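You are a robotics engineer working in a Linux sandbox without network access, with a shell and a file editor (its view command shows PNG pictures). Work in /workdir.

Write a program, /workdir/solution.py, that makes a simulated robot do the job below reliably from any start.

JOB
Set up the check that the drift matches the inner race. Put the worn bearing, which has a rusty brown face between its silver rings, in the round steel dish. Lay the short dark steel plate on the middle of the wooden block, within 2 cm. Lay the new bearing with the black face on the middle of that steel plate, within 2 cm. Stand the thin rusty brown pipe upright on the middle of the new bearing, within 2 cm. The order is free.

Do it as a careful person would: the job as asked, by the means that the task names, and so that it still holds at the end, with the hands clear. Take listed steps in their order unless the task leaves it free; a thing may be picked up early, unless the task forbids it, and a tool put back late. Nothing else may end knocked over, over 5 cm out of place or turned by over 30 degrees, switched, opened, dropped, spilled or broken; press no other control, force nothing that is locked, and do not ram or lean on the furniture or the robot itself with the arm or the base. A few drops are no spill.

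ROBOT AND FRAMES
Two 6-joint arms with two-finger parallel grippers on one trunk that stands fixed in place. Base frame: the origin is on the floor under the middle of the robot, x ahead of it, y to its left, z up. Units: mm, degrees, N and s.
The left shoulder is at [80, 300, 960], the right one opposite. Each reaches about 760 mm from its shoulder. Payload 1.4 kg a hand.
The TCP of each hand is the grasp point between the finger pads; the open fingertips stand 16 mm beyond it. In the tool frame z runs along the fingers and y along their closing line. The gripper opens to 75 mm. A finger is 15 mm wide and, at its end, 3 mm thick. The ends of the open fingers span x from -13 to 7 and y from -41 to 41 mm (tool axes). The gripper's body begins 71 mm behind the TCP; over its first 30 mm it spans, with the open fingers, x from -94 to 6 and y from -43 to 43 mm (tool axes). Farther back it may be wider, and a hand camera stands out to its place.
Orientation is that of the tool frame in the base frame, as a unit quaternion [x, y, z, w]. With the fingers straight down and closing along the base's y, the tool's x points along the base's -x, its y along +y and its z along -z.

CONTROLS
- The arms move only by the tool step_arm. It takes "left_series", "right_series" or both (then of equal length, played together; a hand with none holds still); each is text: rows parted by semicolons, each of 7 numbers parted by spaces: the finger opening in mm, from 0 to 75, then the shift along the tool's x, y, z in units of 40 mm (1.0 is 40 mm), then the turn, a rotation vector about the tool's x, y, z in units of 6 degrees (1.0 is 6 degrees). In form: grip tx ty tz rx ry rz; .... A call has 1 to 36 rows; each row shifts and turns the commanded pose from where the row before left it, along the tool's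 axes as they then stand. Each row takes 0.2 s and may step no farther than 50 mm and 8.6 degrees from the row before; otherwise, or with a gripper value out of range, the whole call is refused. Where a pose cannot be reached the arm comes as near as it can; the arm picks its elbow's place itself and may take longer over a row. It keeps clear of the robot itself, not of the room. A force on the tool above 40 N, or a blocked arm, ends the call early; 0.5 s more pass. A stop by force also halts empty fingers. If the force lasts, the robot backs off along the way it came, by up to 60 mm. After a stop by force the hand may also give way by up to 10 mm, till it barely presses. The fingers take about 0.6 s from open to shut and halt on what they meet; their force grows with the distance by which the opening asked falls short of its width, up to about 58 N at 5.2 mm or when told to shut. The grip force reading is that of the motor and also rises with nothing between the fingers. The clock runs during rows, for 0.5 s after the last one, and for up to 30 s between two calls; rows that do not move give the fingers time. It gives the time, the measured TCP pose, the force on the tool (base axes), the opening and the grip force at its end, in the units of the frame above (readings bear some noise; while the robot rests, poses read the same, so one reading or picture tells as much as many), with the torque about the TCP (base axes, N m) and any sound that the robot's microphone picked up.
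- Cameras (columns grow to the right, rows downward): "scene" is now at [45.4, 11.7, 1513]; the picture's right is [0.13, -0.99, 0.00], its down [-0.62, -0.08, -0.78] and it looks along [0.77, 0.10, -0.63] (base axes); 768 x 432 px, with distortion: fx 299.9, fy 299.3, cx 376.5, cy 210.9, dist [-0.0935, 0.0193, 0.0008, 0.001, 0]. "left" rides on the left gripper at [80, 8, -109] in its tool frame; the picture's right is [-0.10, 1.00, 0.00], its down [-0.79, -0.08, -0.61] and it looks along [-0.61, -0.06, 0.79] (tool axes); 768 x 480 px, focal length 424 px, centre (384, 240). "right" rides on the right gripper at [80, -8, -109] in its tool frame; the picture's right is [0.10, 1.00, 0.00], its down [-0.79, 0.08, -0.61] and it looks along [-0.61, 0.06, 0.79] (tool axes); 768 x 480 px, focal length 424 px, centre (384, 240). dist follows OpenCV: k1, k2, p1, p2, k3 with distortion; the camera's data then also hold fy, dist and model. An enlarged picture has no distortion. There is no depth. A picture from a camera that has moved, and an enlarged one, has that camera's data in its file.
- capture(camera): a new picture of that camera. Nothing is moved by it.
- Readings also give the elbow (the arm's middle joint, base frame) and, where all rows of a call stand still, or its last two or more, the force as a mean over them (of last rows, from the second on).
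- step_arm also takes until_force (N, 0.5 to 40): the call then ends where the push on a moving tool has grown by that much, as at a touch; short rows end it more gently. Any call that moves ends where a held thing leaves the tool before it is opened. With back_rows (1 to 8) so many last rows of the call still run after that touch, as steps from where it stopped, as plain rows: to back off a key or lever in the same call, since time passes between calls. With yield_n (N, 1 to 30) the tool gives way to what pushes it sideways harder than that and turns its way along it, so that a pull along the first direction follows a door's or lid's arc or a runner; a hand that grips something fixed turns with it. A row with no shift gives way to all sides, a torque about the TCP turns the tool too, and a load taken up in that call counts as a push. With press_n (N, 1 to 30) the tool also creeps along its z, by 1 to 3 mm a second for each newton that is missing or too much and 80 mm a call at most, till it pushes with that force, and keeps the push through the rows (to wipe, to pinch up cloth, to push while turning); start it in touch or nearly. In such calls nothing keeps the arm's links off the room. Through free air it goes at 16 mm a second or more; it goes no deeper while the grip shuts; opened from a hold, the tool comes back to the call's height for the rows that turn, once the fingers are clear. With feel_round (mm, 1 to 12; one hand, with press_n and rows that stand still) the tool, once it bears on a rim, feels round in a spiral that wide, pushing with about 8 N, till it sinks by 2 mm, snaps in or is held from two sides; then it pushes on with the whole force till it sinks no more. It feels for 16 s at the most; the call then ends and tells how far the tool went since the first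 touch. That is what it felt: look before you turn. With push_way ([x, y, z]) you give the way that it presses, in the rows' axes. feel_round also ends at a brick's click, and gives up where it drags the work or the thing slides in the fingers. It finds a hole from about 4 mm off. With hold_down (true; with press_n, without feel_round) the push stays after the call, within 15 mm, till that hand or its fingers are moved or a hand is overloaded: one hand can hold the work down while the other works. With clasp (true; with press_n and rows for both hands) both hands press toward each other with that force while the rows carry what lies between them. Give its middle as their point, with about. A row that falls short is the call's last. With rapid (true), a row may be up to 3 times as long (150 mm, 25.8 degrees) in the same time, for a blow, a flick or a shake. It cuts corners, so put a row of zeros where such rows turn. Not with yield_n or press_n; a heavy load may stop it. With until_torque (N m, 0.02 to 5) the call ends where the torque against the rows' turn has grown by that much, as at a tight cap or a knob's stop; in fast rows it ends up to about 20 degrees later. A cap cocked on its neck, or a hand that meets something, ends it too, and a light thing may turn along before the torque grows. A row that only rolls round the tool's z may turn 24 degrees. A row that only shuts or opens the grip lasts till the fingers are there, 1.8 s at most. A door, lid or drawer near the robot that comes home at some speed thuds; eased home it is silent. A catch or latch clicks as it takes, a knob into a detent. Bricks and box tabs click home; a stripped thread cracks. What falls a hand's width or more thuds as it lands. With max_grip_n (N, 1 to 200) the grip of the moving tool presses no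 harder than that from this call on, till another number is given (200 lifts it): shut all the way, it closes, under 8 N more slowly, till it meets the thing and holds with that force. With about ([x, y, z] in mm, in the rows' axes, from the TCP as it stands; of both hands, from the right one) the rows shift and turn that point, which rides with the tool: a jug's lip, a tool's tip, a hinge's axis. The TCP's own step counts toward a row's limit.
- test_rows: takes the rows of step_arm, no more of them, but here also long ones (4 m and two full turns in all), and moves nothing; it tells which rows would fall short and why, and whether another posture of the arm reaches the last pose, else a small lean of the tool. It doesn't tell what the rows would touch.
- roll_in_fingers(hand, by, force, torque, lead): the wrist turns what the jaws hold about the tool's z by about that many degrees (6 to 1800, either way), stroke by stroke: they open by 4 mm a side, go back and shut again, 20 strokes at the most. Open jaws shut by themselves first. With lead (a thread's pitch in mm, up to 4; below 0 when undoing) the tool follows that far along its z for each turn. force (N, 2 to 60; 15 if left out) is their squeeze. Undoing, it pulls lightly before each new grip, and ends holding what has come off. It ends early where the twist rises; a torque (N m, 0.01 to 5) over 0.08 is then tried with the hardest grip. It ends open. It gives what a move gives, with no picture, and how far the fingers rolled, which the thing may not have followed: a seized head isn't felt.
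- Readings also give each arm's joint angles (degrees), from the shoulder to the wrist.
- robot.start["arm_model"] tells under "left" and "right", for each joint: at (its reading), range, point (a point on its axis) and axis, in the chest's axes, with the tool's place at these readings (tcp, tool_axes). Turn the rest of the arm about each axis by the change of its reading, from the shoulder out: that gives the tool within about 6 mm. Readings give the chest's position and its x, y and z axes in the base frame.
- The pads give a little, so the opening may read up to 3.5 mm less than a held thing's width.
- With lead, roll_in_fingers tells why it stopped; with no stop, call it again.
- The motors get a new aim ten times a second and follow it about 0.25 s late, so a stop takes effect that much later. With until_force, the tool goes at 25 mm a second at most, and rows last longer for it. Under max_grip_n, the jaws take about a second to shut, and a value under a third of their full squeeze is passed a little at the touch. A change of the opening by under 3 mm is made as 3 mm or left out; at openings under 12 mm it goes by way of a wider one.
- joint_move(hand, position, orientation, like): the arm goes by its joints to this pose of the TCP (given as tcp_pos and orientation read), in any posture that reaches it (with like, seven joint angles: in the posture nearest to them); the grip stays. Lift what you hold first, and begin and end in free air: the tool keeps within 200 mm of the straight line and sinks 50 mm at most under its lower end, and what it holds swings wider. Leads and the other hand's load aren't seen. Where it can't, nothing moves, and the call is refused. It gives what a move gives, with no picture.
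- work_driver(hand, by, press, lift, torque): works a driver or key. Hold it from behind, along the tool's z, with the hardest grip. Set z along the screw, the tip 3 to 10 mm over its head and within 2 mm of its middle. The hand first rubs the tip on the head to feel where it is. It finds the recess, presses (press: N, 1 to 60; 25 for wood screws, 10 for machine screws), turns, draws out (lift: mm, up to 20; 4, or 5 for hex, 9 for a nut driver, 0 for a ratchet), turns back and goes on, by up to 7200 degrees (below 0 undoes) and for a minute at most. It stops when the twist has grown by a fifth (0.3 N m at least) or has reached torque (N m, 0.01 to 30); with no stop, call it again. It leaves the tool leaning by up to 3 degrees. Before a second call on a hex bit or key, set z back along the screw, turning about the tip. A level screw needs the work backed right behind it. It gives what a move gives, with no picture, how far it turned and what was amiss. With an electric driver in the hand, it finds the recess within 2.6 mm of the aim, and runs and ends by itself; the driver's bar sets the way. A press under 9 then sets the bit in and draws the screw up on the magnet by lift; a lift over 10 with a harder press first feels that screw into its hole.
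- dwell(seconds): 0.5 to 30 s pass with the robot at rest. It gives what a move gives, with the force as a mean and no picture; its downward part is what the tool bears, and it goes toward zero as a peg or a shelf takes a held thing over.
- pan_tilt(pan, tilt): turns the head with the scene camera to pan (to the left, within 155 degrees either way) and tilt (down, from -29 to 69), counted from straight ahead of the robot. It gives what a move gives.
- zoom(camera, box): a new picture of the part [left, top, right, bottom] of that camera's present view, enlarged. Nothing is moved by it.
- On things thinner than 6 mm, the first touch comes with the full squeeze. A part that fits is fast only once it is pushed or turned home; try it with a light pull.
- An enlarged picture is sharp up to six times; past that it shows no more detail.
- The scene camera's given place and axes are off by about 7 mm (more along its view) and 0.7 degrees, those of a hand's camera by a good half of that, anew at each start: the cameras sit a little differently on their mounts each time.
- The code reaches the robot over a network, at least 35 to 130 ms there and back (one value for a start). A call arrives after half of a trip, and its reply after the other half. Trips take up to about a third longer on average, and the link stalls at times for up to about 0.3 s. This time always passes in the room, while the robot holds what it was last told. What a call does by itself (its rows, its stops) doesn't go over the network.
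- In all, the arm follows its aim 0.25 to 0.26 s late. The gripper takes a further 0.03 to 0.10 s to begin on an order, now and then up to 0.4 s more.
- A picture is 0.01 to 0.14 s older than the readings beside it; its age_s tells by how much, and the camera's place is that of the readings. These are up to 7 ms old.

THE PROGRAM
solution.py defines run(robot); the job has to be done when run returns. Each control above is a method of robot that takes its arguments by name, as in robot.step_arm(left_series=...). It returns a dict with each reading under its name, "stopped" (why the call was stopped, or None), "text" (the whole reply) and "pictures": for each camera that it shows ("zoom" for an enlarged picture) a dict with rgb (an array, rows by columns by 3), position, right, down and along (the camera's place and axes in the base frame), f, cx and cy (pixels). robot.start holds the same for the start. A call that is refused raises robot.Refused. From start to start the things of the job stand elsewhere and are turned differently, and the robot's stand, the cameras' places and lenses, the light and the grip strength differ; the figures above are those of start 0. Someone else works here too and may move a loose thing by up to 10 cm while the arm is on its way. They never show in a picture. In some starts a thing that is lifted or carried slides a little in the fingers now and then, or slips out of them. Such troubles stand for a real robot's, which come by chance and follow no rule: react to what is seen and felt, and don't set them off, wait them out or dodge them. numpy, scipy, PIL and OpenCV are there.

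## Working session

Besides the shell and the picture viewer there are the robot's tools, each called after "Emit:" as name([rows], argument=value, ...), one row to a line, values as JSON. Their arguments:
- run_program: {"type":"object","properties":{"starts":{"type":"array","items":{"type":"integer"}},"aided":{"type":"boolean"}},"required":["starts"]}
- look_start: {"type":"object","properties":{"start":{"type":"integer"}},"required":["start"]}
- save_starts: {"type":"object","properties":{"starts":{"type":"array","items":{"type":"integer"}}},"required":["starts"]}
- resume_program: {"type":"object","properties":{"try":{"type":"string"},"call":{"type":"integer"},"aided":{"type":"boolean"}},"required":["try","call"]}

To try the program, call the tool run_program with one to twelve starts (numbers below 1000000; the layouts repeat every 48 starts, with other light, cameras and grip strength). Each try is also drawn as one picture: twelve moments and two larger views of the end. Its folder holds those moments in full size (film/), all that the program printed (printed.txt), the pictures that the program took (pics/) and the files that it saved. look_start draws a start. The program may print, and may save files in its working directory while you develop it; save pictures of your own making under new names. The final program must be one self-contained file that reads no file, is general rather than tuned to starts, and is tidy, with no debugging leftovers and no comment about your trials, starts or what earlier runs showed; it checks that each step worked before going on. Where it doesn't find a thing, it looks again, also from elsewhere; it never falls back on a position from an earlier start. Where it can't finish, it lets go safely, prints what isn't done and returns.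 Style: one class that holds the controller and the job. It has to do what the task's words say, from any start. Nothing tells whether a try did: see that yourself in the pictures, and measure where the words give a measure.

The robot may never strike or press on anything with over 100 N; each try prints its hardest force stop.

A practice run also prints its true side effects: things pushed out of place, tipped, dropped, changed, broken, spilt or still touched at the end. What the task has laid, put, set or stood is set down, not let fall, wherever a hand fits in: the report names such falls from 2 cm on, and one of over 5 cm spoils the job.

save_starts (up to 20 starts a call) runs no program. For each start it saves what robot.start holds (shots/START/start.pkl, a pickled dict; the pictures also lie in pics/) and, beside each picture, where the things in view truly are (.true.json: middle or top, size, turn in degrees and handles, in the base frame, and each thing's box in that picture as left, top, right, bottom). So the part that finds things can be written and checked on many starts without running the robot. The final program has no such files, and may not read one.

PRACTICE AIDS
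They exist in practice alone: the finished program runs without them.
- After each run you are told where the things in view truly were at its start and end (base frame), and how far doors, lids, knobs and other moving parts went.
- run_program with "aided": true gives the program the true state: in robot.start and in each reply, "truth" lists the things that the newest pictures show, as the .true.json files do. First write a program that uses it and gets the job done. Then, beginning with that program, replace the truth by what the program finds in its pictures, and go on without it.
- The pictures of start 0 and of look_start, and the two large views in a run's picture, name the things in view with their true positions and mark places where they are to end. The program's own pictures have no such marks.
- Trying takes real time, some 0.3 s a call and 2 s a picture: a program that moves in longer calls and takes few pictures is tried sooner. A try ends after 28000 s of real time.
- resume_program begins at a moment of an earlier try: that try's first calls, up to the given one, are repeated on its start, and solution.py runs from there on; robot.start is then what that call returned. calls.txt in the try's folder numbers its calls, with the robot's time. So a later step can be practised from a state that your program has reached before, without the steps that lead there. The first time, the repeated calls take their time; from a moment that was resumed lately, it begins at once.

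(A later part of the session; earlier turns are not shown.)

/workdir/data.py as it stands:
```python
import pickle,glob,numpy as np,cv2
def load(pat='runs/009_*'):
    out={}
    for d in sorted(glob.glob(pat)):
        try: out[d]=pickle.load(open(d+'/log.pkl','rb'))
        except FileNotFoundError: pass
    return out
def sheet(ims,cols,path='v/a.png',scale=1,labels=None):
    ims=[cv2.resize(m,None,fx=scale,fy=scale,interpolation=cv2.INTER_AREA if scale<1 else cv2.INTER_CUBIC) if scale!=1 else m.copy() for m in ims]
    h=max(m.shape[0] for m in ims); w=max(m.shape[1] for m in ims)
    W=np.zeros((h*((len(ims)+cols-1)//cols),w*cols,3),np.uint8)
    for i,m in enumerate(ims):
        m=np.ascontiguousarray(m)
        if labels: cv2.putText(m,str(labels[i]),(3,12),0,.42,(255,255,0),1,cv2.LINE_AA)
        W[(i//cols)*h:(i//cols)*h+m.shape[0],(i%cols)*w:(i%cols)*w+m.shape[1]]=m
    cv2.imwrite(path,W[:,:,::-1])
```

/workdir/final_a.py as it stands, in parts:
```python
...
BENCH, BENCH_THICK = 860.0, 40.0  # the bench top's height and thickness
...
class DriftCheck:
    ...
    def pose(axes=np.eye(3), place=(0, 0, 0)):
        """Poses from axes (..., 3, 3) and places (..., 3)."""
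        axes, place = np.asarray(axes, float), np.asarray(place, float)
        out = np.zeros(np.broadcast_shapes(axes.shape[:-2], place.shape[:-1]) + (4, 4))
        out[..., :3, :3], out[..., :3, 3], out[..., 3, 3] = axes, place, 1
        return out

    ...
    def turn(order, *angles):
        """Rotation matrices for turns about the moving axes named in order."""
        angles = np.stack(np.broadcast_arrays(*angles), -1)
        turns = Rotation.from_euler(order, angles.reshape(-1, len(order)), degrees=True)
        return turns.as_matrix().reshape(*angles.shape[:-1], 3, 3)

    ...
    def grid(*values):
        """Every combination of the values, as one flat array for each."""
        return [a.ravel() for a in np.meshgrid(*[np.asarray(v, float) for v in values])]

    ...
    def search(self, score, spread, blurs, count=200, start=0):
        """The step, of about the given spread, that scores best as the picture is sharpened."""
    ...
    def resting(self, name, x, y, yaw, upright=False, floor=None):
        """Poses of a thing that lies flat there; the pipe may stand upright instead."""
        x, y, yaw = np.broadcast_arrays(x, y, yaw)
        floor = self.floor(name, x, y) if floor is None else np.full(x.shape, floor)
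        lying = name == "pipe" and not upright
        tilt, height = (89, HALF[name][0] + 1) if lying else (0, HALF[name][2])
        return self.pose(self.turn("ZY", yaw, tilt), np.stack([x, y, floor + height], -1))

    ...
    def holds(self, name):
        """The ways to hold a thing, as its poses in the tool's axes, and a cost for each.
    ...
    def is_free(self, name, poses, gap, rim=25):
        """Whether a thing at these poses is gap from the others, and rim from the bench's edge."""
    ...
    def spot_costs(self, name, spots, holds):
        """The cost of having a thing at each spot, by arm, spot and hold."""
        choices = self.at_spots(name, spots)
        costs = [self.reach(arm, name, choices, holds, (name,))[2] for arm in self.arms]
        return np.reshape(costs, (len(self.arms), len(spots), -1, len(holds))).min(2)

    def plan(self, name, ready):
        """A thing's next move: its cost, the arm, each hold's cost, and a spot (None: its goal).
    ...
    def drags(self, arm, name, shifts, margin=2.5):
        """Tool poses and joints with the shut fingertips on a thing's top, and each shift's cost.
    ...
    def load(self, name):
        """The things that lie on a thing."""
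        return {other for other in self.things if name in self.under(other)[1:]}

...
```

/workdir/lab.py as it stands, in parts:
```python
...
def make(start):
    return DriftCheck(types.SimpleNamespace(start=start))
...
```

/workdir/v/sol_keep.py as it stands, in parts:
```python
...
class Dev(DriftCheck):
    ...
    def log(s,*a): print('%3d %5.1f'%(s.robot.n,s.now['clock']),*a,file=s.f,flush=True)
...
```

```bash
cd /workdir; sed -n 980,1419p solution.py
```

```text
        yaws = {"pipe": range(0, 360, 10), "plate": range(0, 180, 20)}.get(name, [0])
        x, y, yaw = self.grid(self.edge + np.array([45, 70, 95, 120]), range(-400, 401, 50), yaws)
        spots = self.resting(name, x, y, yaw, floor=BENCH)
        return spots[self.is_free(name, spots, 40, -25 if name == "pipe" else 25)]

    def at_spots(self, name, spots):
        """The poses that put a thing just as it lies at each of these spots, at no cost."""
        poses = np.concatenate([poses[extra == 0] for poses, extra in
                                (self.alike(name, spot) for spot in spots)])
        return poses, np.zeros(len(poses))

    def spot_costs(self, name, spots, holds):
        """The cost of having a thing at each spot, by arm, spot and hold."""
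        choices = self.at_spots(name, spots)
        costs = [self.reach(arm, name, choices, holds, (name,))[2] for arm in self.arms]
        return np.reshape(costs, (len(self.arms), len(spots), -1, len(holds))).min(2)

    def plan(self, name, ready):
        """A thing's next move: its cost, the arm, each hold's cost, and a spot (None: its goal).

        Where no one hold serves both ends, the thing goes by way of free spots, for new holds.
        A thing whose place isn't ready only goes to a free spot."""
        holds, effort = self.holds(name)
        effort = effort + self.random.uniform(0, 3 * self.mishaps[name], len(holds))
        takes = [self.reach(arm, name, self.grasps(name, holds), holds, self.under(name))[1:]
                 for arm in self.arms]
        take = effort + [cost.min(0) for _, cost in takes]
        elbow = max(joints[cost.ravel() < 40, 2].max(initial=0) for joints, cost in takes)
        give, spot = np.full(take.shape, np.inf), None
        if ready:
            give = np.array([self.goal_costs(arm, name, holds) for arm in self.arms])
        if (take + give).min() > 30 and np.isfinite(take).any():
            spots = self.free_spots(name)
            there = self.spot_costs(name, spots, holds)
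            onward = give if ready else np.zeros(take.shape)
            for _ in range(3):
                from_spot = REGRASP + (there + (onward + effort)[:, None]).min((0, 2))
                onward = np.minimum(onward, (there + from_spot[:, None]).min(1))
            from_spot += np.linalg.norm(spots[:, :3, 3] - self.place(name), axis=1) / 40
            total = (take[:, None] + there + from_spot[:, None]).min((0, 2))
            best = np.argmin(total)
            if total[best] < (take + give).min():
                give, spot = there[:, best] + from_spot[best], spots[best]
        hand, cost = np.argmin((take + give).min(1)), (take + give).min()
        barely_reached = name in BEARINGS and elbow < STRAIGHT_ELBOW + 14
        stuck = barely_reached or (take.min() > 40 and np.isinf(cost))
        return SimpleNamespace(name=name, cost=cost, arm=self.arms[hand], spot=spot, stuck=stuck,
                               onward=effort + give[hand])

    def cheapest(self, arm, name, joints, cost):
        """Which of these joints cost least, with the way there; raise where none will do."""
        cost = cost.ravel() + np.abs(joints - self.joints(arm)).sum(1) / 50
        if np.isinf(cost.min()):
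            arm.onto = None
            raise RuntimeError(f"the {arm.hand} hand has no way to go on with the {name}")
        return np.argmin(cost)

    def choose(self, arm, name, choices, holds, leave_out, onward=0):
        """The tool's pose, the joints and the hold for the best of a thing's poses and holds."""
        tools, joints, cost = self.reach(arm, name, choices, holds, leave_out, margin=0.5)
        best = self.cheapest(arm, name, joints, cost + onward)
        return tools[best], joints[best], holds[best % len(holds)]

    def drags(self, arm, name, shifts, margin=2.5):
        """Tool poses and joints with the shut fingertips on a thing's top, and each shift's cost.

        Rolled, the hand reaches farther, but its tips' corner hooks less into a bearing's bore."""
        points = self.apply(self.things[name], self.hull(name))
        top = points[points[:, 2] > points[:, 2].max() - 3].mean(0)
        swing, lean, roll = self.grid(range(-30, 31, 10), range(20, 71, 3), range(-75, 76, 15))
        axes = self.tool_axes(self.heading(top - arm.points[0]) + swing, lean, roll)
        tips = axes @ TIPS.T
        tools = self.pose(axes, top - tips[np.arange(len(tips)), :, tips[:, 2].argmin(1)])
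        joints, first = self.rate(arm, tools, 0, (name,), margin)
        first += np.abs(roll / 30) ** 3
        best = np.argsort(first)[:30]
        ends = (self.pose(place=shifts)[:, None] @ tools[best]).reshape(-1, 4, 4)
        last = self.rate(arm, ends, 0, (name,), margin)[1].reshape(len(shifts), -1)
        return tools[best], joints[best], first[best] + last

    def plan_drag(self, name):
        """A way to draw a thing to where it can be taken: its cost, the arm and the shift.

        A tumbled thing is drawn by its upper edge, the way that lays it flat."""
        way, length = self.grid(range(0, 360, 20), (25, 45, 60, 80, 110))
        ways, pose = self.turn("Z", way)[:, :, 0], self.things[name]
        flat, shifts = self.at_rest(name, pose), ways * length[:, None]
        flat[2, 3] = self.resting(name, 0, 0, 0, floor=BENCH)[2, 3]
        spots, halfway = (self.pose(place=part * shifts) @ flat for part in (1, 0.5))
        if self.is_tumbled(name, pose):
            downhill = ways @ pose[:3, 2] / np.hypot(*pose[:2, 2]) * np.sign(pose[2, 2])
            free = (np.abs(downhill) if abs(pose[2, 2]) < 0.25 else downhill) > 0.8
            free &= self.is_free(name, spots, 0, 28 - HALF[name][0])
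        else:
            free = self.is_free(name, spots, 10) & self.is_free(name, halfway, 0)
        if not free.any():
            return SimpleNamespace(name=name, cost=np.inf)
        after = self.spot_costs(name, spots[free], self.holds(name)[0]).min((0, 2))
        after = np.minimum(after, 100) if self.is_tumbled(name, pose) else after
        cost = (after + length[free] / 8 + self.random.uniform(0, 2 * self.moves[name], len(after))
                + [self.drags(arm, name, shifts[free])[2].min(1) for arm in self.arms])
        hand, best = np.unravel_index(np.argmin(cost), cost.shape)
        return SimpleNamespace(name=name, cost=cost.min(), arm=self.arms[hand],
                               shift=shifts[free][best])

    @staticmethod
    def may_touch(name, onto):
        """What the fingers may come close to as they set a thing down."""
        return (name,) if onto in (None, "dish") else (name, onto)

    def foot(self, name):
        """The point straight under a thing's middle, on what it lies on."""
        points = self.apply(self.things[name], self.hull(name))
        return np.r_[self.place(name)[:2], points[:, 2].min()]

    def under(self, name):
        """A thing, and the things that it lies on."""
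        below = self.foot(name) - (0, 0, 2)
        return (name, *(other for other in self.things if self.distance(other, below) < 0))

    def load(self, name):
        """The things that lie on a thing."""
        return {other for other in self.things if name in self.under(other)[1:]}

    def view_joints(self, arm, joints, back, up, pitch=0):
        """Joints that draw the hand back, raise it and pitch it, for its camera to look."""
        tool = self.true_pose(arm, joints) @ self.pose(self.turn("Y", pitch))
        behind = tool[:3, 0] * 0.6 - tool[:3, 2] * 0.8
        behind[2] = 0
        tool[:3, 3] += back * behind / np.linalg.norm(behind)
        for height in (up, up / 2, 0):
            higher, spare = self.inverse(arm, self.pose(place=(0, 0, height)) @ tool[None])
            if spare[0] > 3:
                joints = higher[0]
                break
        return self.raised(arm, joints, up - height)

    # ---------------------------------------------------------------- handling

    def gap(self, arm):
        return self.now[arm.hand + "_finger_gap"]

    def check_grip(self, arm):
        if arm.held and self.gap(arm) < 8:
            raise RuntimeError(f"the {arm.held} has left the {arm.hand} hand")

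    def sight(self, arm, target=None, doubt=0, helper=None):
        """Find the hand's place beside the target, or beside what hides that; check its hold."""
        view = self.hand_view(arm)
        self.check_grip(arm)
        if target:
            before = [name for name in ("block", "dish") if name in self.things.keys() - {target}
                      and self.hides(name, view, self.place(target), 6)]
            if not any(self.locate(arm, view, name, doubt) for name in (target, *before)):
                raise RuntimeError(f"the {target} isn't seen where it was")
        if helper and (side := self.side_view(helper, arm)):
            self.see_lean(arm, [view, side])
        elif arm.held:
            self.see_hold(arm, view)

    def hover(self, arm, joints, height):
        """Settle that much above the tool's place at these joints."""
        above = self.raised(arm, joints, height)
        self.settle(arm, self.true_pose(arm, above), (1.5, 1.5, 4), 4)

    def approach(self, arm, name, choose):
        """Bring the hand just over a thing, looking from afar and from near by.

        Each look changes the map, so choose gives the tool's pose and the joints anew."""
        self.travel(arm, self.view_joints(arm, choose()[1], 45, 65))
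        self.sight(arm, name, min(1.4, 0.8 + 0.2 * self.mishaps[name]))
        self.travel(arm, self.raised(arm, choose()[1], 40), 12)
        self.hover(arm, choose()[1], 32)
        self.sight(arm, name, 0.3)
        choice = choose()
        self.hover(arm, choice[1], 24)
        return choice

    def touch_down(self, arm, level):
        """Lower the tool to a level, or until the hand is held up.

        The command may run ahead by some slack; most of it where the shoulder has yet to start."""
        slack = 28 if arm.held else 17
        while slack > 0 and (gap := self.true_pose(arm)[2, 3] - level) > 1.5:
            asked = min(gap + 3, slack + 4)
            gone = -self.lift(arm, -asked, 4)
            slack = 8 if gone > 5 else slack - (asked - gone)

    def pick(self, arm, name, onward):
        """Take a thing up; onward is what each of its holds will cost later on."""
        holds = self.holds(name)[0]
        arm.opening = self.opening_for(name)
        tool, _, hold = self.approach(arm, name, lambda: self.choose(
            arm, name, self.grasps(name, holds), holds, self.under(name), onward))
        self.lift(arm, 0.8 * (tool - self.true_pose(arm))[2, 3], 5)
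        self.settle(arm, tool, (2, 2, 2))
        if self.place(name)[2] < BENCH + 15:
            self.touch_down(arm, tool[2, 3] - (6 if name == "pipe" else 3))
        there = self.true_pose(arm)
        if there[2, 3] > tool[2, 3] + 7:
            raise RuntimeError(f"the fingers were held up above the {name}")
        if not -5 < self.grip(arm, 0) - 2 * HALF[name][1] < 3:
            self.grip(arm, self.opening_for(name))
            raise RuntimeError(f"the fingers didn't close on the {name}")
        there[2, 3] = tool[2, 3]
        arm.held, arm.hold = name, hold.copy()
        self.fallen.discard(name)
        arm.hold[::2, 3] = (np.linalg.inv(there) @ self.things.pop(name))[::2, 3]
        self.rise(arm, 25)
        self.sight(arm)

    def drag(self, arm, name, shift):
        """Draw a thing over the bench with the shut fingertips on its top."""
        def choose():
            tools, joints, cost = self.drags(arm, name, shift[None], margin=0.5)
            best = self.cheapest(arm, name, joints, cost)
            return tools[best], joints[best]

        arm.opening = 30.0
        tool, _ = self.approach(arm, name, choose)
        self.grip(arm, 0)
        self.lift(arm, 0.7 * (tool - self.true_pose(arm))[2, 3], 5)
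        self.settle(arm, self.pose(place=(0, 0, 4)) @ tool, (2, 2, 3))
        axes, length = self.true_pose(arm)[:3, :3], np.linalg.norm(shift)
        rows = np.zeros((10 + int(length / 5), 6))  # it presses first; the arm trails by 20 mm
        rows[5:, :3] = shift * (1 + 20 / length) @ axes / 40 / (len(rows) - 5)
        self.play(arm, rows, press_n=6, push_way=(-axes[2]).tolist())
        self.rise(arm, 35)

    def let_go(self, arm):
        """Open the fingers and take the hand away; from the standing pipe, gently and backward."""
        self.check_grip(arm)
        name, arm.held = arm.held, None
        self.things[name] = self.at_rest(name, self.true_pose(arm) @ arm.hold)
        if name == "pipe" and self.things[name][2, 2] > 0.5:
            self.grip(arm, 0, force=2)
            self.grip(arm, self.gap(arm) + 4, force=2)
            self.grip(arm, 75)
            back = self.pose(place=np.outer(np.linspace(0, -70, 8), (0, 0, 1)))
            self.follow(arm, self.inverse(arm, self.true_pose(arm) @ back)[0], 7)
        else:
            self.grip(arm, self.opening_for(name))
        self.rise(arm, 35)

    def aim(self, arm):
        """The tool's pose and the joints that set the held thing down in its place."""
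        return self.choose(arm, arm.held, self.goals(arm, arm.held), arm.hold[None],
                           self.may_touch(arm.held, GOAL[arm.held]))[:2]

    def lower(self, arm, deeper=0):
        """Lower the held thing onto its place."""
        tool, joints = self.aim(arm)
        self.hover(arm, joints, 13)
        self.touch_down(arm, tool[2, 3] - deeper)

    def put(self, arm):
        """Set the held thing down in its place for the job."""
        name = arm.held
        if name == "pipe":
            step_back = 90, 25, 43 - np.degrees(np.arcsin(-arm.hold[2, 2]))
        else:
            step_back = 55, 50
        self.travel(arm, self.view_joints(arm, self.aim(arm)[1], *step_back))
        doubt = min(1.4, 0.9 + 0.2 * self.mishaps[name])
        self.sight(arm, "dish" if name == "worn" else "block", doubt)
        self.travel(arm, self.raised(arm, self.aim(arm)[1], 35), 15)
        self.hover(arm, self.aim(arm)[1], 20)
        if name == "pipe":
            self.stand(arm)
        elif name == "worn":
            self.lower(arm, 4)
        else:
            self.sight(arm, "block", 0.3)
            self.lower(arm)
        self.let_go(arm)

    def stand(self, arm):
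        """Set the pipe on the new bearing until it is seen to stand true, with its weight on it."""
        helper = self.arms[1 - HANDS.index(arm.hand)]
        helper = helper if self.watch(helper, arm) else None
        self.sight(arm, "new", 0.3, helper)
        for allowed in (3.5, 4, 4.5, 5, 5.5):
            self.hover(arm, self.aim(arm)[1], 20)
            self.sight(arm, "new", 0.3, helper)
            self.lower(arm)
            self.move(arm, self.joints(arm) + PIPE_SAG, 3)
            self.sight(arm, "new", 0.3, helper)
            if self.unsteadiness(arm) < allowed:
                return
            self.move(arm, self.joints(arm) - PIPE_SAG, 3)
            self.rise(arm, 22)
        raise RuntimeError("the pipe wouldn't stand true")

    def unsteadiness(self, arm):
        """How far the held pipe's foot is from its place (mm), plus its lean (degrees).

        Sideways counts less, as the opening fingers keep the pipe from rocking that way."""
        tool = self.true_pose(arm)
        pipe = tool @ arm.hold
        seat = self.place("new") + (0, 0, HALF["new"][2])
        foot = pipe[:3, 3] - HALF["pipe"][2] * pipe[:3, 2] - seat
        ahead = self.turn("Z", self.heading(tool[:3, 2]))
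        astray = np.abs(foot @ ahead)
        astray[:2] += np.degrees(np.abs(pipe[:3, 2] @ ahead))[:2]
        return np.linalg.norm(astray * (1, 0.6, 0.6))

    def put_aside(self, arm, spot=None):
        """Lay the held thing on this spot of the bench, or on the best of the free ones."""
        name = arm.held
        if spot is None:
            choices = self.at_spots(name, self.free_spots(name))
        else:
            choices = self.alike(name, spot)
        tool, joints, _ = self.choose(arm, name, choices, arm.hold[None], (name,))
        self.travel(arm, self.raised(arm, joints, 35), 15)
        self.hover(arm, joints, 16)
        self.touch_down(arm, tool[2, 3] - 10)
        self.let_go(arm)

    def set_down(self, arm):
        """Lower the held thing where the hand waits, until it rests, and let go of it."""
        self.park(arm)
        self.touch_down(arm, BENCH)
        self.let_go(arm)

    # ---------------------------------------------------------------- the job

    def is_placed(self, name):
        """Whether a thing is seen in its place. One that is hard to take again has more leeway."""
        if name not in self.things or GOAL[name] not in self.things:
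            return False
        off_middle = np.linalg.norm((self.place(name) - self.place(GOAL[name]))[:2])
        if name == "worn":
            return off_middle < 60
        allowed = 18 if name == "pipe" or self.load(name) else 14
        return (off_middle < allowed and GOAL[name] in self.under(name)
                and self.things[name][2, 2] > 0.995)

    def undone(self):
        """The things that aren't in their places, or lie on one that isn't."""
        undone = []
        for name in GOAL:
            if GOAL[name] in undone or not self.is_placed(name):
                undone.append(name)
        return undone

    def is_ready(self, name):
        """Whether a thing's place is ready for it."""
        onto = GOAL[name]
        return onto in self.things and onto not in self.undone() and not self.load(onto) - {name}

    def recover(self):
        """After a mishap: open a hand that has lost its hold, and raise the hands."""
        for arm in self.arms:
            if arm.held and self.gap(arm) < 8:
                self.fallen.add(arm.held)
                self.grip(arm, self.opening_for(arm.held))
                arm.held = None
            if np.abs(self.joints(arm) - PARK).max() > 8:
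                self.rise(arm, 35)

    def next_move(self):
        """Map the bench and make the next move; return whether there was one to make."""
        self.survey()
        for arm in self.arms:
            if arm.held:
                self.busy_with, arm.tries = arm.held, arm.tries + 1
                if arm.tries < 3 and arm.onto and self.is_ready(arm.held):
                    self.put(arm)
                elif arm.tries < 5:
                    self.put_aside(arm)
                else:
                    self.set_down(arm)
                return True
        for arm in self.arms:
            if not arm.mount_errors and "block" in self.things:
                self.look_at(arm, self.place("block"), 90, 130)
                self.park(arm)
        free = [name for name in self.undone() if name in self.things and not self.load(name)
                and self.moves[name] < MOST_MOVES]
        astray = {name for name in free if self.foot(name)[2] > BENCH + 5}
        ready = {name for name in free if name not in astray and self.is_ready(name)}
        # What lies astray on another thing goes first; the pipe goes last, as it is easily upset.
        for names in (() if self.missing() else astray, ready - {"pipe"}, ready & {"pipe"}):
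            if self.move_one(sorted(names)):
                return True
        return False

    def move_one(self, names):
        """Move the one of these things that is easiest to move; return whether one could be."""
        moves = [self.plan(name, self.is_ready(name)) for name in names]
        if all(move.stuck or np.isinf(move.cost) for move in moves):
            drags = [self.plan_drag(move.name) for move in moves
                     if move.stuck and self.foot(move.name)[2] < BENCH + 5]
            moves = [drag for drag in drags if np.isfinite(drag.cost)] or moves
        move = min(moves, key=lambda move: move.cost + 10 * self.mishaps[move.name], default=None)
        if move is None or np.isinf(move.cost):
            return False
        arm, self.busy_with = move.arm, move.name
        self.moves[move.name] += 1
        if hasattr(move, "shift"):
            self.drag(arm, move.name, move.shift)
            return True
        arm.onto, arm.tries = GOAL[move.name] if move.spot is None else None, 0
        self.pick(arm, move.name, move.onward)
        if arm.onto:
            self.put(arm)
        else:
            self.put_aside(arm, move.spot)
        return True

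    def attempt(self, step):
        """Return what a step returns. Where it goes wrong, tell so, recover and return True."""
        try:
            return step()
        except (RuntimeError, ValueError, self.robot.Refused) as trouble:
            print(f"Looking again: {trouble}.")
            self.mishaps[self.busy_with] += 1
        with suppress(RuntimeError, self.robot.Refused):
            self.recover()
        return True

    def wind_up(self):
        """Empty the hands, take them out of the way and look at the result."""
        for arm in self.arms:
            if arm.held:
                self.set_down(arm)
        self.survey()

    def run(self):
        """Do the job, one checked move after another."""
        self.attempt(self.recover)
        if all(self.attempt(self.next_move) for _ in range(MOST_MOVES * len(GOAL))):
            all(self.attempt(self.wind_up) for _ in range(3))
        for name in self.undone():
            print(f"Not done: the {name} isn't seen in its place on the {GOAL[name]}.")


def run(robot):
    DriftCheck(robot).run()
```

```bash
cd /workdir; cat rs.sh; cat mk.sh; cat xr.sh; cat final.sh; cat src/z_dev.py; ls runs | tail -15; cat runs/038_start209/printed.txt; ls runs/038_start209; cat t9.py | head -60
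```

```text
#!/bin/sh
# rs.sh "python lines run on J before J.run()" : build a resume version
cd /workdir && (cat src/[a-f]_*.py; sed -e '/^def run(robot):/,$d' src/z_dev.py; grep '^MODEL' src/x_base.py; cat <<EOT
def run(robot):
    import builtins
    st=dict(robot.start); st['arm_model']=MODEL
    st['pictures']={h:robot.capture(camera=h)['pictures'][h] for h in HANDS}
    class R:
        start=st; Refused=robot.Refused
        def __getattr__(s,k): return getattr(robot,k)
    J=Dev(R())
    global print
    print=lambda *a,**k: builtins.print(*a,**k) if k else (builtins.print(*a),J.log('PRINT',*a))
    $1
    try: J.run()
    except Exception: J.log(traceback.format_exc()); builtins.print(traceback.format_exc()[-600:])
EOT
) > solution.py && python3 -c "import solution"
cd /workdir && cat src/[a-f]_*.py src/z_dev.py > solution.py && python3 -m pyflakes solution.py 2>/dev/null; python3 -c "import solution"
#!/bin/sh
cd /workdir && cat src/[a-f]_*.py src/x_base.py - > solution.py && python3 -c "import solution"
#!/bin/sh
cd /workdir && python3 - <<'EOT'
import glob,re
s=''.join(open(f).read() for f in sorted(glob.glob('src/[a-f]_*.py')))
s=s.replace('''    def note(self, *what):
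        pass

''','')
s=re.sub(r'(?m)^ *self\.note\(.*\n','',s)
s=s.rstrip('\n')+'\n\n\ndef run(robot):\n    DriftCheck(robot).run()\n'
open('solution.py','w').write(s)
EOT
python3 -c "import solution"; python3 -m pyflakes solution.py 2>/dev/null; wc -l solution.py


import pickle, time, traceback
np.set_printoptions(precision=1, suppress=True, linewidth=200)
TN={'worn bearing':'worn','new bearing':'new','short press plate':'plate','hardwood block':'block','steel drift pipe':'pipe','steel parts dish':'dish'}
def draw(J,im,view,name,P,col=(0,255,0)):
    eye=-P[:3,3]@P[:3,:3]
    if name in ROUND:
        sp=J.turn('Z',J.heading(eye)); P=P@J.pose(sp); eye=eye@sp
    pl,w,*ns=J.outline(name); f=np.maximum(*[eye@n.T-(pl*n).sum(1) for n in ns])>0
    for a,b in zip(J.pixels(view,J.apply(P,pl-.15*w))[f],J.pixels(view,J.apply(P,pl+.15*w))[f]):
        if np.abs(a).max()<3000 and np.abs(b).max()<3000: cv2.line(im,tuple(np.int32(a*16)),tuple(np.int32(b*16)),col,1,cv2.LINE_AA,4)
class Spy:
    def __init__(s,robot): s.r=robot; s.start=robot.start; s.Refused=robot.Refused; s.n=0; s.truth={}
    def __getattr__(s,k):
        def f(**kw):
            s.n+=1; r=getattr(s.r,k)(**kw)
            for a in r.get('truth') or []:
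                if a['name'] in TN and 'centre' in a: s.truth[TN[a['name']]]=(s.n,np.array(a['centre']),a['yaw'],a['tilt'])
            return r
        return f
class Dev(DriftCheck):
    def __init__(s,robot):
        s.f=open('log.txt','w'); s.k=0; s.recs=[]; super().__init__(Spy(robot))
    def log(s,*a): print('%3d %5.1f'%(s.robot.n,s.now['clock']),*a,file=s.f,flush=True)
    def tr(s,n):
        t=s.robot.truth.get(n)
        return '' if t is None or s.robot.n-t[0]>1 else 'TRUE %s y%.0f t%.1f'%t[1:]
    def save(s,view,tag,extra=(),skip=None):
        im=(view.rgb*(.7+.3*view.seen[...,None])).astype(np.uint8)
        for n,P in s.things.items():
            if n!=skip: draw(s,im,view,n,np.linalg.inv(view.pose)@P)
        for n,P in extra: draw(s,im,view,n,P,(0,255,255))
        s.k+=1; cv2.imwrite('d%03d_%s.jpg'%(s.robot.n,tag),im[:,:,::-1])
    def note(s,what,*a):
        rv=lambda R: Rotation.from_matrix(R).as_rotvec(degrees=True)
        if what=='found': s.fm=getattr(s,'fm',{}); s.fm[a[0]]=a[1]
        elif what=='survey':
            s.log('survey edge',s.edge,' '.join('%s %.2f %s'%(n,s.fm.get(n,0),s.place(n).round().astype(int) if n in s.things else 'MISSING') for n in NAMES))
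            for i,v in enumerate(a[0]): s.save(v,'survey%d'%i)
        elif what=='located':
            arm,view,t,c=a; s.log('  located',t,'%.2f'%c,'tw',rv(arm.twist),'sh',arm.shift,'q',s.joints(arm).round().astype(int))
            s.save(view,'loc_'+t,[(arm.held,np.linalg.inv(view.mount)@arm.hold)] if arm.held else (),arm.held)
        elif what=='hold':
            arm,views,st,c,pv=a; H=s.nudged(arm.hold,st,pv); s.log('  hold' if len(views)<2 else '  SIDE',arm.held,'%.2f'%c,'step',st,'at',H[:3,3],'gap',s.now[arm.hand+'_finger_gap'],s.tr(arm.held))
            for i,view in enumerate(views): s.save(view,'hold%d_'%i+arm.held,[(arm.held,np.linalg.inv(view.pose)@s.true_pose(arm)@H)],arm.held)
            if len(views)>1: pickle.dump(dict(views=[dict(rgb=v.rgb.astype(np.uint8),seen=v.seen.astype(np.uint8),pose=v.pose,f=v.f,centre=v.centre) for v in views],tool=s.true_pose(arm),hold=arm.hold,things=s.things,truth=s.robot.truth),open('side%03d.pkl'%s.robot.n,'wb'))
        elif what in('closing','hover'):
            arm,tool=a; P=s.true_pose(arm); s.log(' ',what,'err',(P-tool)[:3,3],rv(P[:3,:3]@tool[:3,:3].T),'F',s.now[arm.hand+'_contact_force'],'q',s.joints(arm).round().astype(int))
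        elif what=='touch':
            arm=a[0]; P=s.true_pose(arm)@(arm.hold if arm.held else np.eye(4)); s.log('  touch asked %.0f gone %.1f above %.1f'%(a[1],a[2],s.true_pose(arm)[2,3]-a[3]),'thing',P[:3,3],'z',P[:2,2]*57.3,'Fz',s.now[arm.hand+'_contact_force'][2])
        elif what=='released':
            arm=a[0]; P=s.true_pose(arm)@arm.hold; s.log(' ',what,'thing',P[:3,3],'z',P[:3,2]*57.3,'F',s.now[arm.hand+'_contact_force'])
        elif what=='stands':
            arm,foot,ax,A=a; T=s.robot.truth; s.log('  stands foot',foot,'tilt',ax[:2]*57.3,'mid',(foot+67.5*ax)[:2],'q',s.joints(arm).round().astype(int),*(('TRUE mid',((T['pipe'][1]-T['new'][1])@A)[:2],'t',T['pipe'][3]) if 'pipe' in T and 'new' in T else ()))
        elif what=='move':
            m=a[0]; s.log('MOVE',m.name,m.arm.hand,'%.0f'%m.cost,('DRAG',m.shift) if hasattr(m,'shift') else 'goal' if m.spot is None else ('via',m.spot[:2,3],s.heading(m.spot[:3,2 if m.name=='pipe' else 0]).round()))
        elif what=='settle':
            if sum(a[0][1:])>22: s.log('  settle',np.array(a[0]))
        elif what=='tumbled':
            if a[1]>.35: s.log('  tumbled',a[0],'%.2f'%a[1],a[2],a[3]*57)
        else: s.log(what,*a)
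def run(robot):
    J=Dev(robot); t=time.time()
    import builtins
    global print
    print=lambda *a,**k: builtins.print(*a,**k) if k else (builtins.print(*a),J.log('PRINT',*a))
    try: J.run()
    except Exception: J.log(traceback.format_exc()); builtins.print(traceback.format_exc()[-600:])
    J.log('end real %.0f'%(time.time()-t))
035_start91
036_start102
037_start150
038_start200
038_start201
038_start202
038_start203
038_start204
038_start205
038_start206
038_start207
038_start208
038_start209
038_start210
038_start211
Looking again: the right arm was stopped: stopped in row 9 (right hand): the held thing left the tool; the commanded pose is now the measured one.
Not done: the pipe isn't seen in its place on the new.
calls.txt
film
film.png
pics
printed.txt
solution.py
from lab import *
st=pickle.load(open('shots/6/start.pkl','rb'))
def setup(J,d,edge):
    J.edge=edge; J.things={}
    for n,(x,y,yaw) in d.items():
        J.things[n]=J.resting(n,x,y,yaw)
J=make(st)
setup(J,dict(block=(675,76,90),dish=(644,399,0),plate=(675,75,-20),new=(679,72,0),worn=(647,405,0),pipe=(577,-176,-85)),535)
L=layout(6); print(L['pipe'])
for yaw in (-85,95):
  J.things['pipe']=J.resting('pipe',577,-176,yaw)
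  for sh in ((0,0,0),(4,-8,-8)):
    J.arms[1].shift=np.array(sh,float)
    t=time.time(); m=J.plan('pipe',True); print(yaw,sh,m.cost,m.arm.hand,None if m.spot is None else (m.spot[:2,3],J.heading(m.spot[:3,2])),time.time()-t)
holds,eff=J.holds('pipe')
give=np.array([J.goal_costs(a,'pipe',holds) for a in J.arms]); print(give)
spots=J.free_spots('pipe'); there=J.spot_costs('pipe',spots,holds); print(len(spots))
for i,a in enumerate(J.arms):
    c=(there[i]+give[i]).min(1); print(a.hand,'final spots',[(tuple(s[:2,3].round().astype(int).tolist()),int(round(J.heading(s[:3,2]))),int(v),int(min(999,there[1-i,k].min()))) for k,(s,v) in enumerate(zip(spots,c)) if v<60])
d=lambda k:(tuple(spots[k][:2,3].round().astype(int).tolist()),int(round(J.heading(spots[k][:3,2]))))
both=[k for k in range(len(spots)) if there[0,k].min()<60 and there[1,k].min()<60]
print('both',[(d(k),int(there[0,k].min()),int(there[1,k].min())) for k in both])
for i in (0,1):
    print(J.arms[i].hand, sorted({d(k)[0] for k in range(len(spots)) if there[i,k].min()<60}))
print(sorted({d(k)[0] for k in range(len(spots))}))
for k in range(len(spots)):
    if (there[0,k]+give[0]).min()<60: print(d(k),there[0,k].round())
for k in both: print(d(k),there[0,k].round())
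print([ (i,np.round(h[:3,3]).tolist(),np.round(h[:3,2],2).tolist()) for i,h in enumerate(holds)])
```

```bash
cd /workdir; sed -n 150,200p runs/038_start209/calls.txt | cut -c1-160; echo; sed -n 25,66p runs/038_start201/calls.txt | cut -c1-160; cat runs/038_start207/printed.txt; sed -n 160,190p runs/038_start207/calls.txt | cut -c1-200
```

```text
150 270.6 s step_arm
151 270.7 s capture
152 273.9 s step_arm
153 274.1 s capture
154 275.5 s step_arm
155 277.1 s step_arm
156 278.5 s step_arm
157 279.3 s step_arm
158 280.1 s step_arm
159 280.9 s step_arm
160 281.7 s step_arm
161 283.2 s step_arm
162 284.6 s step_arm
163 285.8 s step_arm
164 287.6 s step_arm
165 289.4 s step_arm
166 290.8 s step_arm
167 290.8 s capture
168 293.4 s step_arm
169 294.8 s step_arm
170 297.0 s step_arm
171 304.2 s step_arm
172 304.3 s zoom
173 304.4 s zoom
174 308.5 s zoom
175 308.7 s zoom

25 64.4 s step_arm
26 71.8 s step_arm
27 71.9 s zoom
28 72.0 s zoom
29 75.9 s zoom
30 76.0 s zoom
31 86.9 s step_arm
32 87.0 s capture
33 91.1 s step_arm
34 92.0 s step_arm
35 92.1 s capture
36 93.7 s step_arm
37 94.5 s step_arm
38 95.3 s step_arm
39 97.1 s step_arm
40 98.3 s step_arm
41 99.5 s step_arm
42 100.5 s step_arm
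43 101.4 s step_arm
44 102.4 s step_arm
45 103.6 s step_arm
46 105.6 s step_arm
47 107.4 s step_arm
48 107.5 s capture
49 112.7 s step_arm
50 112.7 s capture
51 116.7 s step_arm
52 118.1 s step_arm
53 119.1 s step_arm
54 119.2 s capture
55 120.8 s step_arm
56 122.6 s step_arm
57 123.6 s step_arm
58 125.8 s step_arm
59 132.0 s step_arm
60 132.1 s zoom
61 132.2 s zoom
62 136.5 s zoom
63 136.6 s zoom
64 144.2 s step_arm
65 144.3 s capture
66 148.9 s step_arm
Looking again: the right arm was stopped: stopped in row 6 (right hand): the held thing left the tool; the commanded pose is now the measured one.
Looking again: the right arm was stopped: stopped in row 4 (right hand): the force on the tool passed its limit at 40 N (the readings are from after the stop); the commanded pose is now the measured one.
160 298.5 s step_arm
161 300.5 s step_arm
162 302.7 s step_arm
163 304.5 s step_arm
164 310.7 s step_arm
165 310.8 s zoom
166 310.9 s zoom
167 315.0 s zoom
168 315.1 s zoom
169 321.3 s step_arm
170 321.4 s capture
171 325.2 s step_arm
172 326.2 s step_arm
173 326.4 s capture
174 328.3 s step_arm
175 329.1 s step_arm
176 330.7 s step_arm
177 331.9 s step_arm
178 333.3 s step_arm
179 334.5 s step_arm
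180 335.9 s step_arm
181 337.7 s step_arm
182 339.7 s step_arm
183 341.1 s step_arm
184 343.4 s step_arm
185 349.1 s step_arm
186 349.2 s zoom
187 349.4 s zoom
188 353.7 s zoom
189 353.9 s zoom
190 387.0 s step_arm
```

View /workdir/runs/038_start209/film.png

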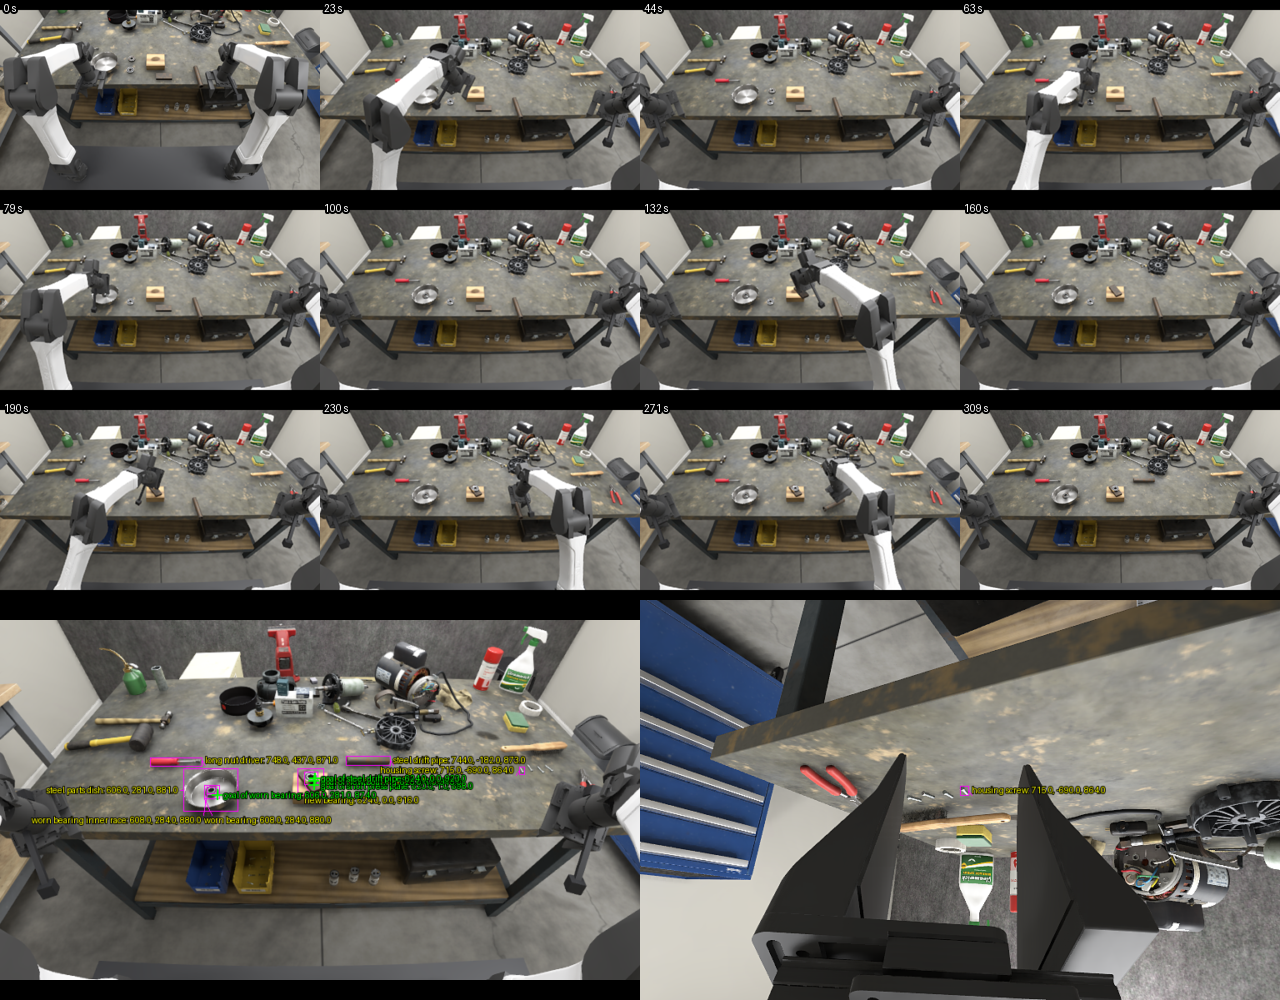

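```bash
cd /workdir; sh rs.sh "J.moves['pipe']=2" && echo ok
```

```text
ok
```

Emit:
resume_program(try="038_start209", call=171, aided=true)

```text
start 209: the program ran to its end; ended at 337 s after 16 calls; force stops 0; side effects: none; picture: runs/039_start209/film.png
truly, at the start (base frame, mm): worn bearing middle [657.0, 139.0, 866.0], turned 33.0 degrees; dish top [606.0, 281.0, 874.0], turned -91.0 degrees; short press plate middle [527.0, -44.0, 866.0], turned -90.0 degrees; hardwood block top [620.0, 1.0, 898.0], turned -90.0 degrees; new bearing middle [570.0, 139.0, 866.0], turned 100.0 degrees; steel drift pipe middle [524.0, -226.0, 872.0], turned -85.0 degrees; steel parts dish middle [606.0, 281.0, 881.0], turned -91.0 degrees; new bearing inner race middle [570.0, 139.0, 866.0], turned to 0.0 degrees (shut 0.0, open 360.0); worn bearing inner race middle [657.0, 139.0, 866.0], turned to 0.0 degrees (shut 0.0, open 360.0); hardwood block middle [620.0, 1.0, 879.0], turned -90.0 degrees; long nut driver middle [748.0, 437.0, 871.0], turned -90.0 degrees
truly, at the end (base frame, mm): worn bearing middle [608.0, 284.0, 880.0], turned 43.0 degrees; dish top [606.0, 281.0, 874.0], turned -91.0 degrees; short press plate middle [623.0, 1.0, 904.0], turned -150.0 degrees; hardwood block top [620.0, 1.0, 898.0], turned -90.0 degrees; new bearing middle [624.0, 0.0, 916.0], turned 91.0 degrees; steel drift pipe middle [744.0, -182.0, 873.0], turned -177.0 degrees; worn bearing inner race middle [608.0, 284.0, 880.0], turned to 0.0 degrees (shut 0.0, open 360.0); steel parts dish middle [606.0, 281.0, 881.0], turned -91.0 degrees; long nut driver middle [748.0, 437.0, 871.0], turned -90.0 degrees; housing screw middle [715.0, -690.0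, 864.0], turned -10.0 degrees
truly, parts that move: new bearing inner race turns from 0 (shut) to 360 (open) degrees: 0 at the start, 0 to 0 on the way, -0 at the end; worn bearing inner race turns from 0 (shut) to 360 (open) degrees: 0 at the start, 0 to 0 on the way, 0 at the end; repair kit box lid turns from 0 (shut) to 150 (open) degrees: -0 at the start, -0 to -0 on the way, -0 at the end; shaft seal box lid turns from 0 (shut) to 150 (open) degrees: -0 at the start, -0 to -0 on the way, -0 at the end; bearing box lid turns from 0 (shut) to 150 (open) degrees: -0 at the start, -0 to -0 on the way, -0 at the end; front puller jaw turns from -6 (shut) to 28 (open) degrees: -0.3 at the start, -0.3 to -0.3 on the way, -0.3 at the end; upper puller jaw turns from -6 (shut) to 28 (open) degrees: 21 at the start, 21 to 21 on the way, 21 at the end; puller spindle slides from -60 (shut) to 2 (open) mm: 0 at the start, 0 to 0 on the way, 0 at the end
Not done: the pipe isn't seen in its place on the new.
```

```bash
cd /workdir; cat runs/039_start209/log.txt | cut -c1-250; cat lab.py; cat t13.py
```

```text
  8 305.5 survey edge 486.0 block 0.59 [626  11 879] dish 0.47 [608 291 881] plate 0.66 [630  10 904] new 0.61 [630  10 916] worn 0.51 [612 295 880] pipe 0.55 [ 753 -171  873]
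 10 315.8   located block 0.50 tw [0.3 2.1 0.4] sh [ 0.1 16.6 -0.7] q [27 36 55 60 90  0]
 13 329.3   located block 0.56 tw [-0.7  1.7 -3.2] sh [2.7 1.  0.1] q [29 36 55 60 90  0]
 14 337.1 PRINT Not done: the pipe isn't seen in its place on the new.
import numpy as np,cv2,pickle,glob,types,time
from data import *
np.set_printoptions(precision=1,suppress=True,linewidth=170)
import os
SRC=''.join(open(f).read() for f in sorted(glob.glob('/workdir/src/[a-f]_*.py')))
exec(compile(SRC,'sol','exec'))
def make(start):
    return DriftCheck(types.SimpleNamespace(start=start))
def draw(J,im,view,name,cam_pose,col=(0,255,0),k=1):
    P=cam_pose.copy(); eye=-P[:3,3]@P[:3,:3]
    if name in ROUND:
        sp=J.turn('Z',J.heading(eye)); P=P@J.pose(sp); eye=eye@sp
    pl,w,*ns=J.outline(name); f=np.maximum(*[eye@n.T-(pl*n).sum(1) for n in ns])>0
    for a,b in zip(J.pixels(view,J.apply(P,pl-.2*w))[f],J.pixels(view,J.apply(P,pl+.2*w))[f]):
        if np.abs(a).max()<5000: cv2.line(im,tuple(np.int32(((a+.5)*k-.5)*16)),tuple(np.int32(((b+.5)*k-.5)*16)),col,1,cv2.LINE_AA,4)
def toolpose(st,h): return DriftCheck.pose(Rotation.from_quat(st[h+'_orientation']).as_matrix(),st[h+'_tcp_pos'])
import json
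TN={'worn bearing':'worn','new bearing':'new','short press plate':'plate','hardwood block':'block','steel drift pipe':'pipe','steel parts dish':'dish'}
def layout(s):
    out={}
    for f in sorted(glob.glob(f'/workdir/shots/{s}/pics/*.true.json')):
        t=json.load(open(f)); t=t if isinstance(t,list) else t.get('things',t)
        for a in t:
            if a['name'] in TN and 'centre' in a: out[TN[a['name']]]=DriftCheck.pose(DriftCheck.turn('ZX',a['yaw'],a['tilt']),a['centre'])
    return out
def pic(path):
    d=json.load(open(path+'.json')); d['rgb']=cv2.imread(path+'.png')[:,:,::-1].copy(); return d
import os; os.environ['OMP_NUM_THREADS']='1'; os.environ['OPENBLAS_NUM_THREADS']='1'
from lab import *
import sys
part=int(sys.argv[1]); rng=np.random.default_rng(part+int(sys.argv[2]))
class S(DriftCheck):
    def survey(s): pass
    def pick(s,arm,name,onward): s.cur=name
    def put(s,arm):
        n=s.cur; P=s.things.pop(n); g=s.place(GOAL[n]); y=s.heading(g-arm.points[0]) if n=='plate' else 0
        s.things[n]=s.resting(n,g[0],g[1],y,True); s.tr.append(n[:2]+arm.hand[0])
    def put_aside(s,arm,spot): s.things[s.cur]=spot; s.tr.append(s.cur[:2]+arm.hand[0]+'~')
    def drag(s,arm,name,shift): s.things[name]=s.pose(place=shift*.8)@s.things[name]; s.tr.append('DRAG'+name)
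def fresh(s):
    st=pickle.load(open(f'shots/{s}/start.pkl','rb')); J=S(types.SimpleNamespace(start=st)); L=layout(s); J.tr=[]
    J.edge=L['pipe'][0,3]-39+2
    for n in NAMES:
        P=L[n]; yaw=J.heading(P[:3,2]) if n=='pipe' else J.heading(P[:3,0])
        J.things[n]=J.resting(n,P[0,3]+4,P[1,3],yaw)
    J.arms[1].shift=np.array((3,-6,-4.)); J.arms[0].shift=np.array((-3,3,6.))
    for a in J.arms: a.mount_errors=[0]
    return J
for s in range(part,48,2):
    J=fresh(s); states={}
    for k in range(8):
        T=dict(J.things); n0=len(J.tr)
        if not J.next_move(): break
        states.setdefault([n for n in T if T[n] is not J.things[n]][0],T)
    print(s,'nominal',J.tr,J.undone(),flush=True)
    for n,T in states.items():
        for rep in range(2):
            J.things=dict(T); J.tr=[]; J.moves.clear()
            for _ in range(200):
                a=rng.uniform(0,6.283); d=rng.uniform(50,100)*np.array([np.cos(a),np.sin(a),0]); P=J.pose(place=d)@T[n]
                if P[0,3]>J.edge+30 and J.is_free(n,P[None],10,-100)[0] and min(np.linalg.norm(P[:2,3]-(80,y)) for y in (300,-300))<740: break
            J.things[n]=P
            for k in range(12):
                if n not in J.undone() or not J.next_move(): break
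            bad=n in J.undone() or 'DRAGplate' in J.tr or 'DRAGpipe' in J.tr
            print(s,'BAD' if bad else 'ok',n,P[:2,3].round(),'block',J.place('block')[:2],J.tr,n in J.undone(),flush=True)
```

```bash
cd /workdir; cat > t14.py <<'EOF'
from lab import *
st=pickle.load(open('shots/17/start.pkl','rb'))
def setup(J,d,edge):
    J.edge=edge; J.things={}
    for n,(x,y,yaw) in d.items():
        J.things[n]=J.resting(n,x,y,yaw)
J=make(st)
setup(J,dict(block=(626,11,90),dish=(608,291,0),plate=(630,10,30),new=(630,10,0),worn=(612,295,0),pipe=(753,-171,93)),486)
print(J.arms[1].points)
m=J.plan('pipe',True); print(m.cost,m.stuck)
way, length = J.grid(range(0, 360, 20), (25, 45, 60, 80, 110))
ways=J.turn('Z',way)[:,:,0]; shifts=ways*length[:,None]
spots=J.pose(place=shifts)@J.things['pipe']
after=J.spot_costs('pipe',spots,J.holds('pipe')[0]).min((0,2))
d=J.drags(J.arms[1],'pipe',shifts)
free=J.is_free('pipe',spots,10)
for w,l,a,c,f in zip(way,length,after,d[2].min(1),free):
    if 120<=w<=240: print(w,l,round(a,1),round(c,1),f)
print(d[1][:5])
# graspability map
for yaw in (0,30,60,90,120,150):
    xs=np.arange(520,800,20)
    sp=J.resting('pipe',xs*1.0,-200.0,yaw,floor=BENCH)
    print(yaw,J.spot_costs('pipe',sp,J.holds('pipe')[0]).min((0,2)).round())
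EOF
python3 t14.py
```

```text
[[  60.  -300.2  919.2]
 [  80.  -300.3  960.1]
 [ 198.6 -300.9 1195.9]
 [ 440.7 -302.2 1125.1]
 [ 480.5 -302.5 1051.2]
 [ 441.1 -302.4 1015.8]]
inf True
120.0 25.0 inf 2.5 True
140.0 25.0 inf 2.5 True
160.0 25.0 inf 2.6 True
180.0 25.0 inf 2.6 True
200.0 25.0 inf 2.6 True
220.0 25.0 inf 2.6 True
240.0 25.0 inf 2.5 True
120.0 45.0 inf 2.6 True
140.0 45.0 inf 2.6 True
160.0 45.0 inf 2.5 True
180.0 45.0 inf 2.6 True
200.0 45.0 inf 2.6 True
220.0 45.0 inf 2.5 True
240.0 45.0 inf 2.6 True
120.0 60.0 inf 2.7 True
140.0 60.0 inf 2.6 True
160.0 60.0 inf 2.6 True
180.0 60.0 inf 2.6 True
200.0 60.0 inf 2.6 True
220.0 60.0 inf 2.6 True
240.0 60.0 inf 2.6 True
120.0 80.0 inf 2.7 True
140.0 80.0 inf 2.7 True
160.0 80.0 inf 2.6 True
180.0 80.0 inf 2.6 True
200.0 80.0 inf 2.6 True
220.0 80.0 inf 2.6 True
240.0 80.0 inf 2.7 True
120.0 110.0 inf 2.8 True
140.0 110.0 inf 2.8 False
160.0 110.0 inf 2.7 True
180.0 110.0 inf 2.5 True
200.0 110.0 inf 2.5 True
220.0 110.0 inf 2.7 True
240.0 110.0 inf 2.8 True
[[  8.2  63.6  45.   12.4  88.   28.8]
 [ 12.9  63.6  45.   12.4  92.  -28.8]
 [ 10.7  64.5  42.1  14.4  90.2   0.1]
 [ 10.5  62.6  46.8  12.   98.6  35.2]
 [ 10.6  62.6  46.8  12.   81.4 -35.2]]
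0 [ 0.  0.  0.  0.  0.  0.  0.  0.  0.  0. inf inf inf inf]
30 [ 0.  0.  0.  1.  1.  1.  1.  1.  1.  2. inf inf inf inf]
60 [ 1.  1.  2.  2.  2.  2.  2. inf inf inf inf inf inf inf]
90 [ 2.  3.  5. inf inf inf inf inf inf inf inf inf inf inf]
120 [ 2.  2.  2.  3.  4. inf inf inf inf inf inf inf inf inf]
150 [ 1.  1.  1.  1.  1.  1.  2.  2.  6. inf inf inf inf inf]
```

```bash
cd /workdir; python3 - <<'EOF'
import glob,re,os
for f in sorted(glob.glob('runs/*/log.txt')):
    L=open(f).read().split('\n'); cur=None; last=None
    for i,l in enumerate(L):
        m=re.search(r'MOVE (\w+) (\w+) .*',l)
        if m: cur=m.group(0)
        if 'survey' in l and 'pipe' in l: last=l[l.index('pipe'):]
        if 'PRINT' in l and ('left the' in l):
            nxt=[x for x in L[i:] if 'survey edge' in x][:1]
            n=cur.split()[1] if cur else None
            if n=='pipe' or n is None: print(f[5:-8],cur,'| before',last,'| after',nxt and (nxt[0][nxt[0].index('edge'):][:40], nxt[0][nxt[0].index('pipe'):]), '|',l[:12], l[l.index('row'):][:7] if 'row' in l else '')
EOF
grep -l "left the" runs/*/printed.txt | wc -l; ls runs | wc -l
```

```text
018_start21 MOVE pipe right 36 goal | before pipe 0.50 [ 581 -380  873] | after ('edge 529.0 block 0.71 [671 -11 879] dish', 'pipe 0.49 [ 711 -243  873]') | 218 382.7 PR row 12 
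020_start103 MOVE pipe right 21 ('via', array([ 525., -250.]), np.float64(-90.0)) | before pipe 0.58 [ 523 -271  873] | after ('edge 480.0 block 0.67 [ 618 -145  879] d', 'pipe 0.54 [ 526 -267  873]') | 134 242.7 PR row 11 
026_start114 MOVE pipe right 7 goal | before pipe 0.58 [ 417 -200  873] | after ('edge 370.0 block 0.63 [509 -75 879] dish', 'pipe 0.55 [ 483 -196  873]') | 161 290.5 PR row 6 (
026_start115 MOVE pipe right 7 goal | before pipe 0.49 [ 519 -391  873] | after ('edge 473.0 block 0.67 [611 -69 879] dish', 'pipe 0.54 [ 634 -374  873]') | 401 643.5 PR row 10 
027_start119 MOVE pipe right 21 ('via', array([ 524., -200.]), np.float64(-90.0)) | before pipe 0.51 [ 519 -217  873] | after ('edge 479.0 block 0.74 [618 -66 879] dish', 'pipe 0.57 [ 522 -217  873]') | 137 239.4 PR row 6 (
030_start141 MOVE pipe right 9 goal | before pipe 0.49 [ 548 -251  873] | after ('edge 492.0 block 0.71 [635 -28 879] dish', 'pipe 0.46 [ 587 -251  873]') | 200 336.1 PR row 6 (
26
128
```

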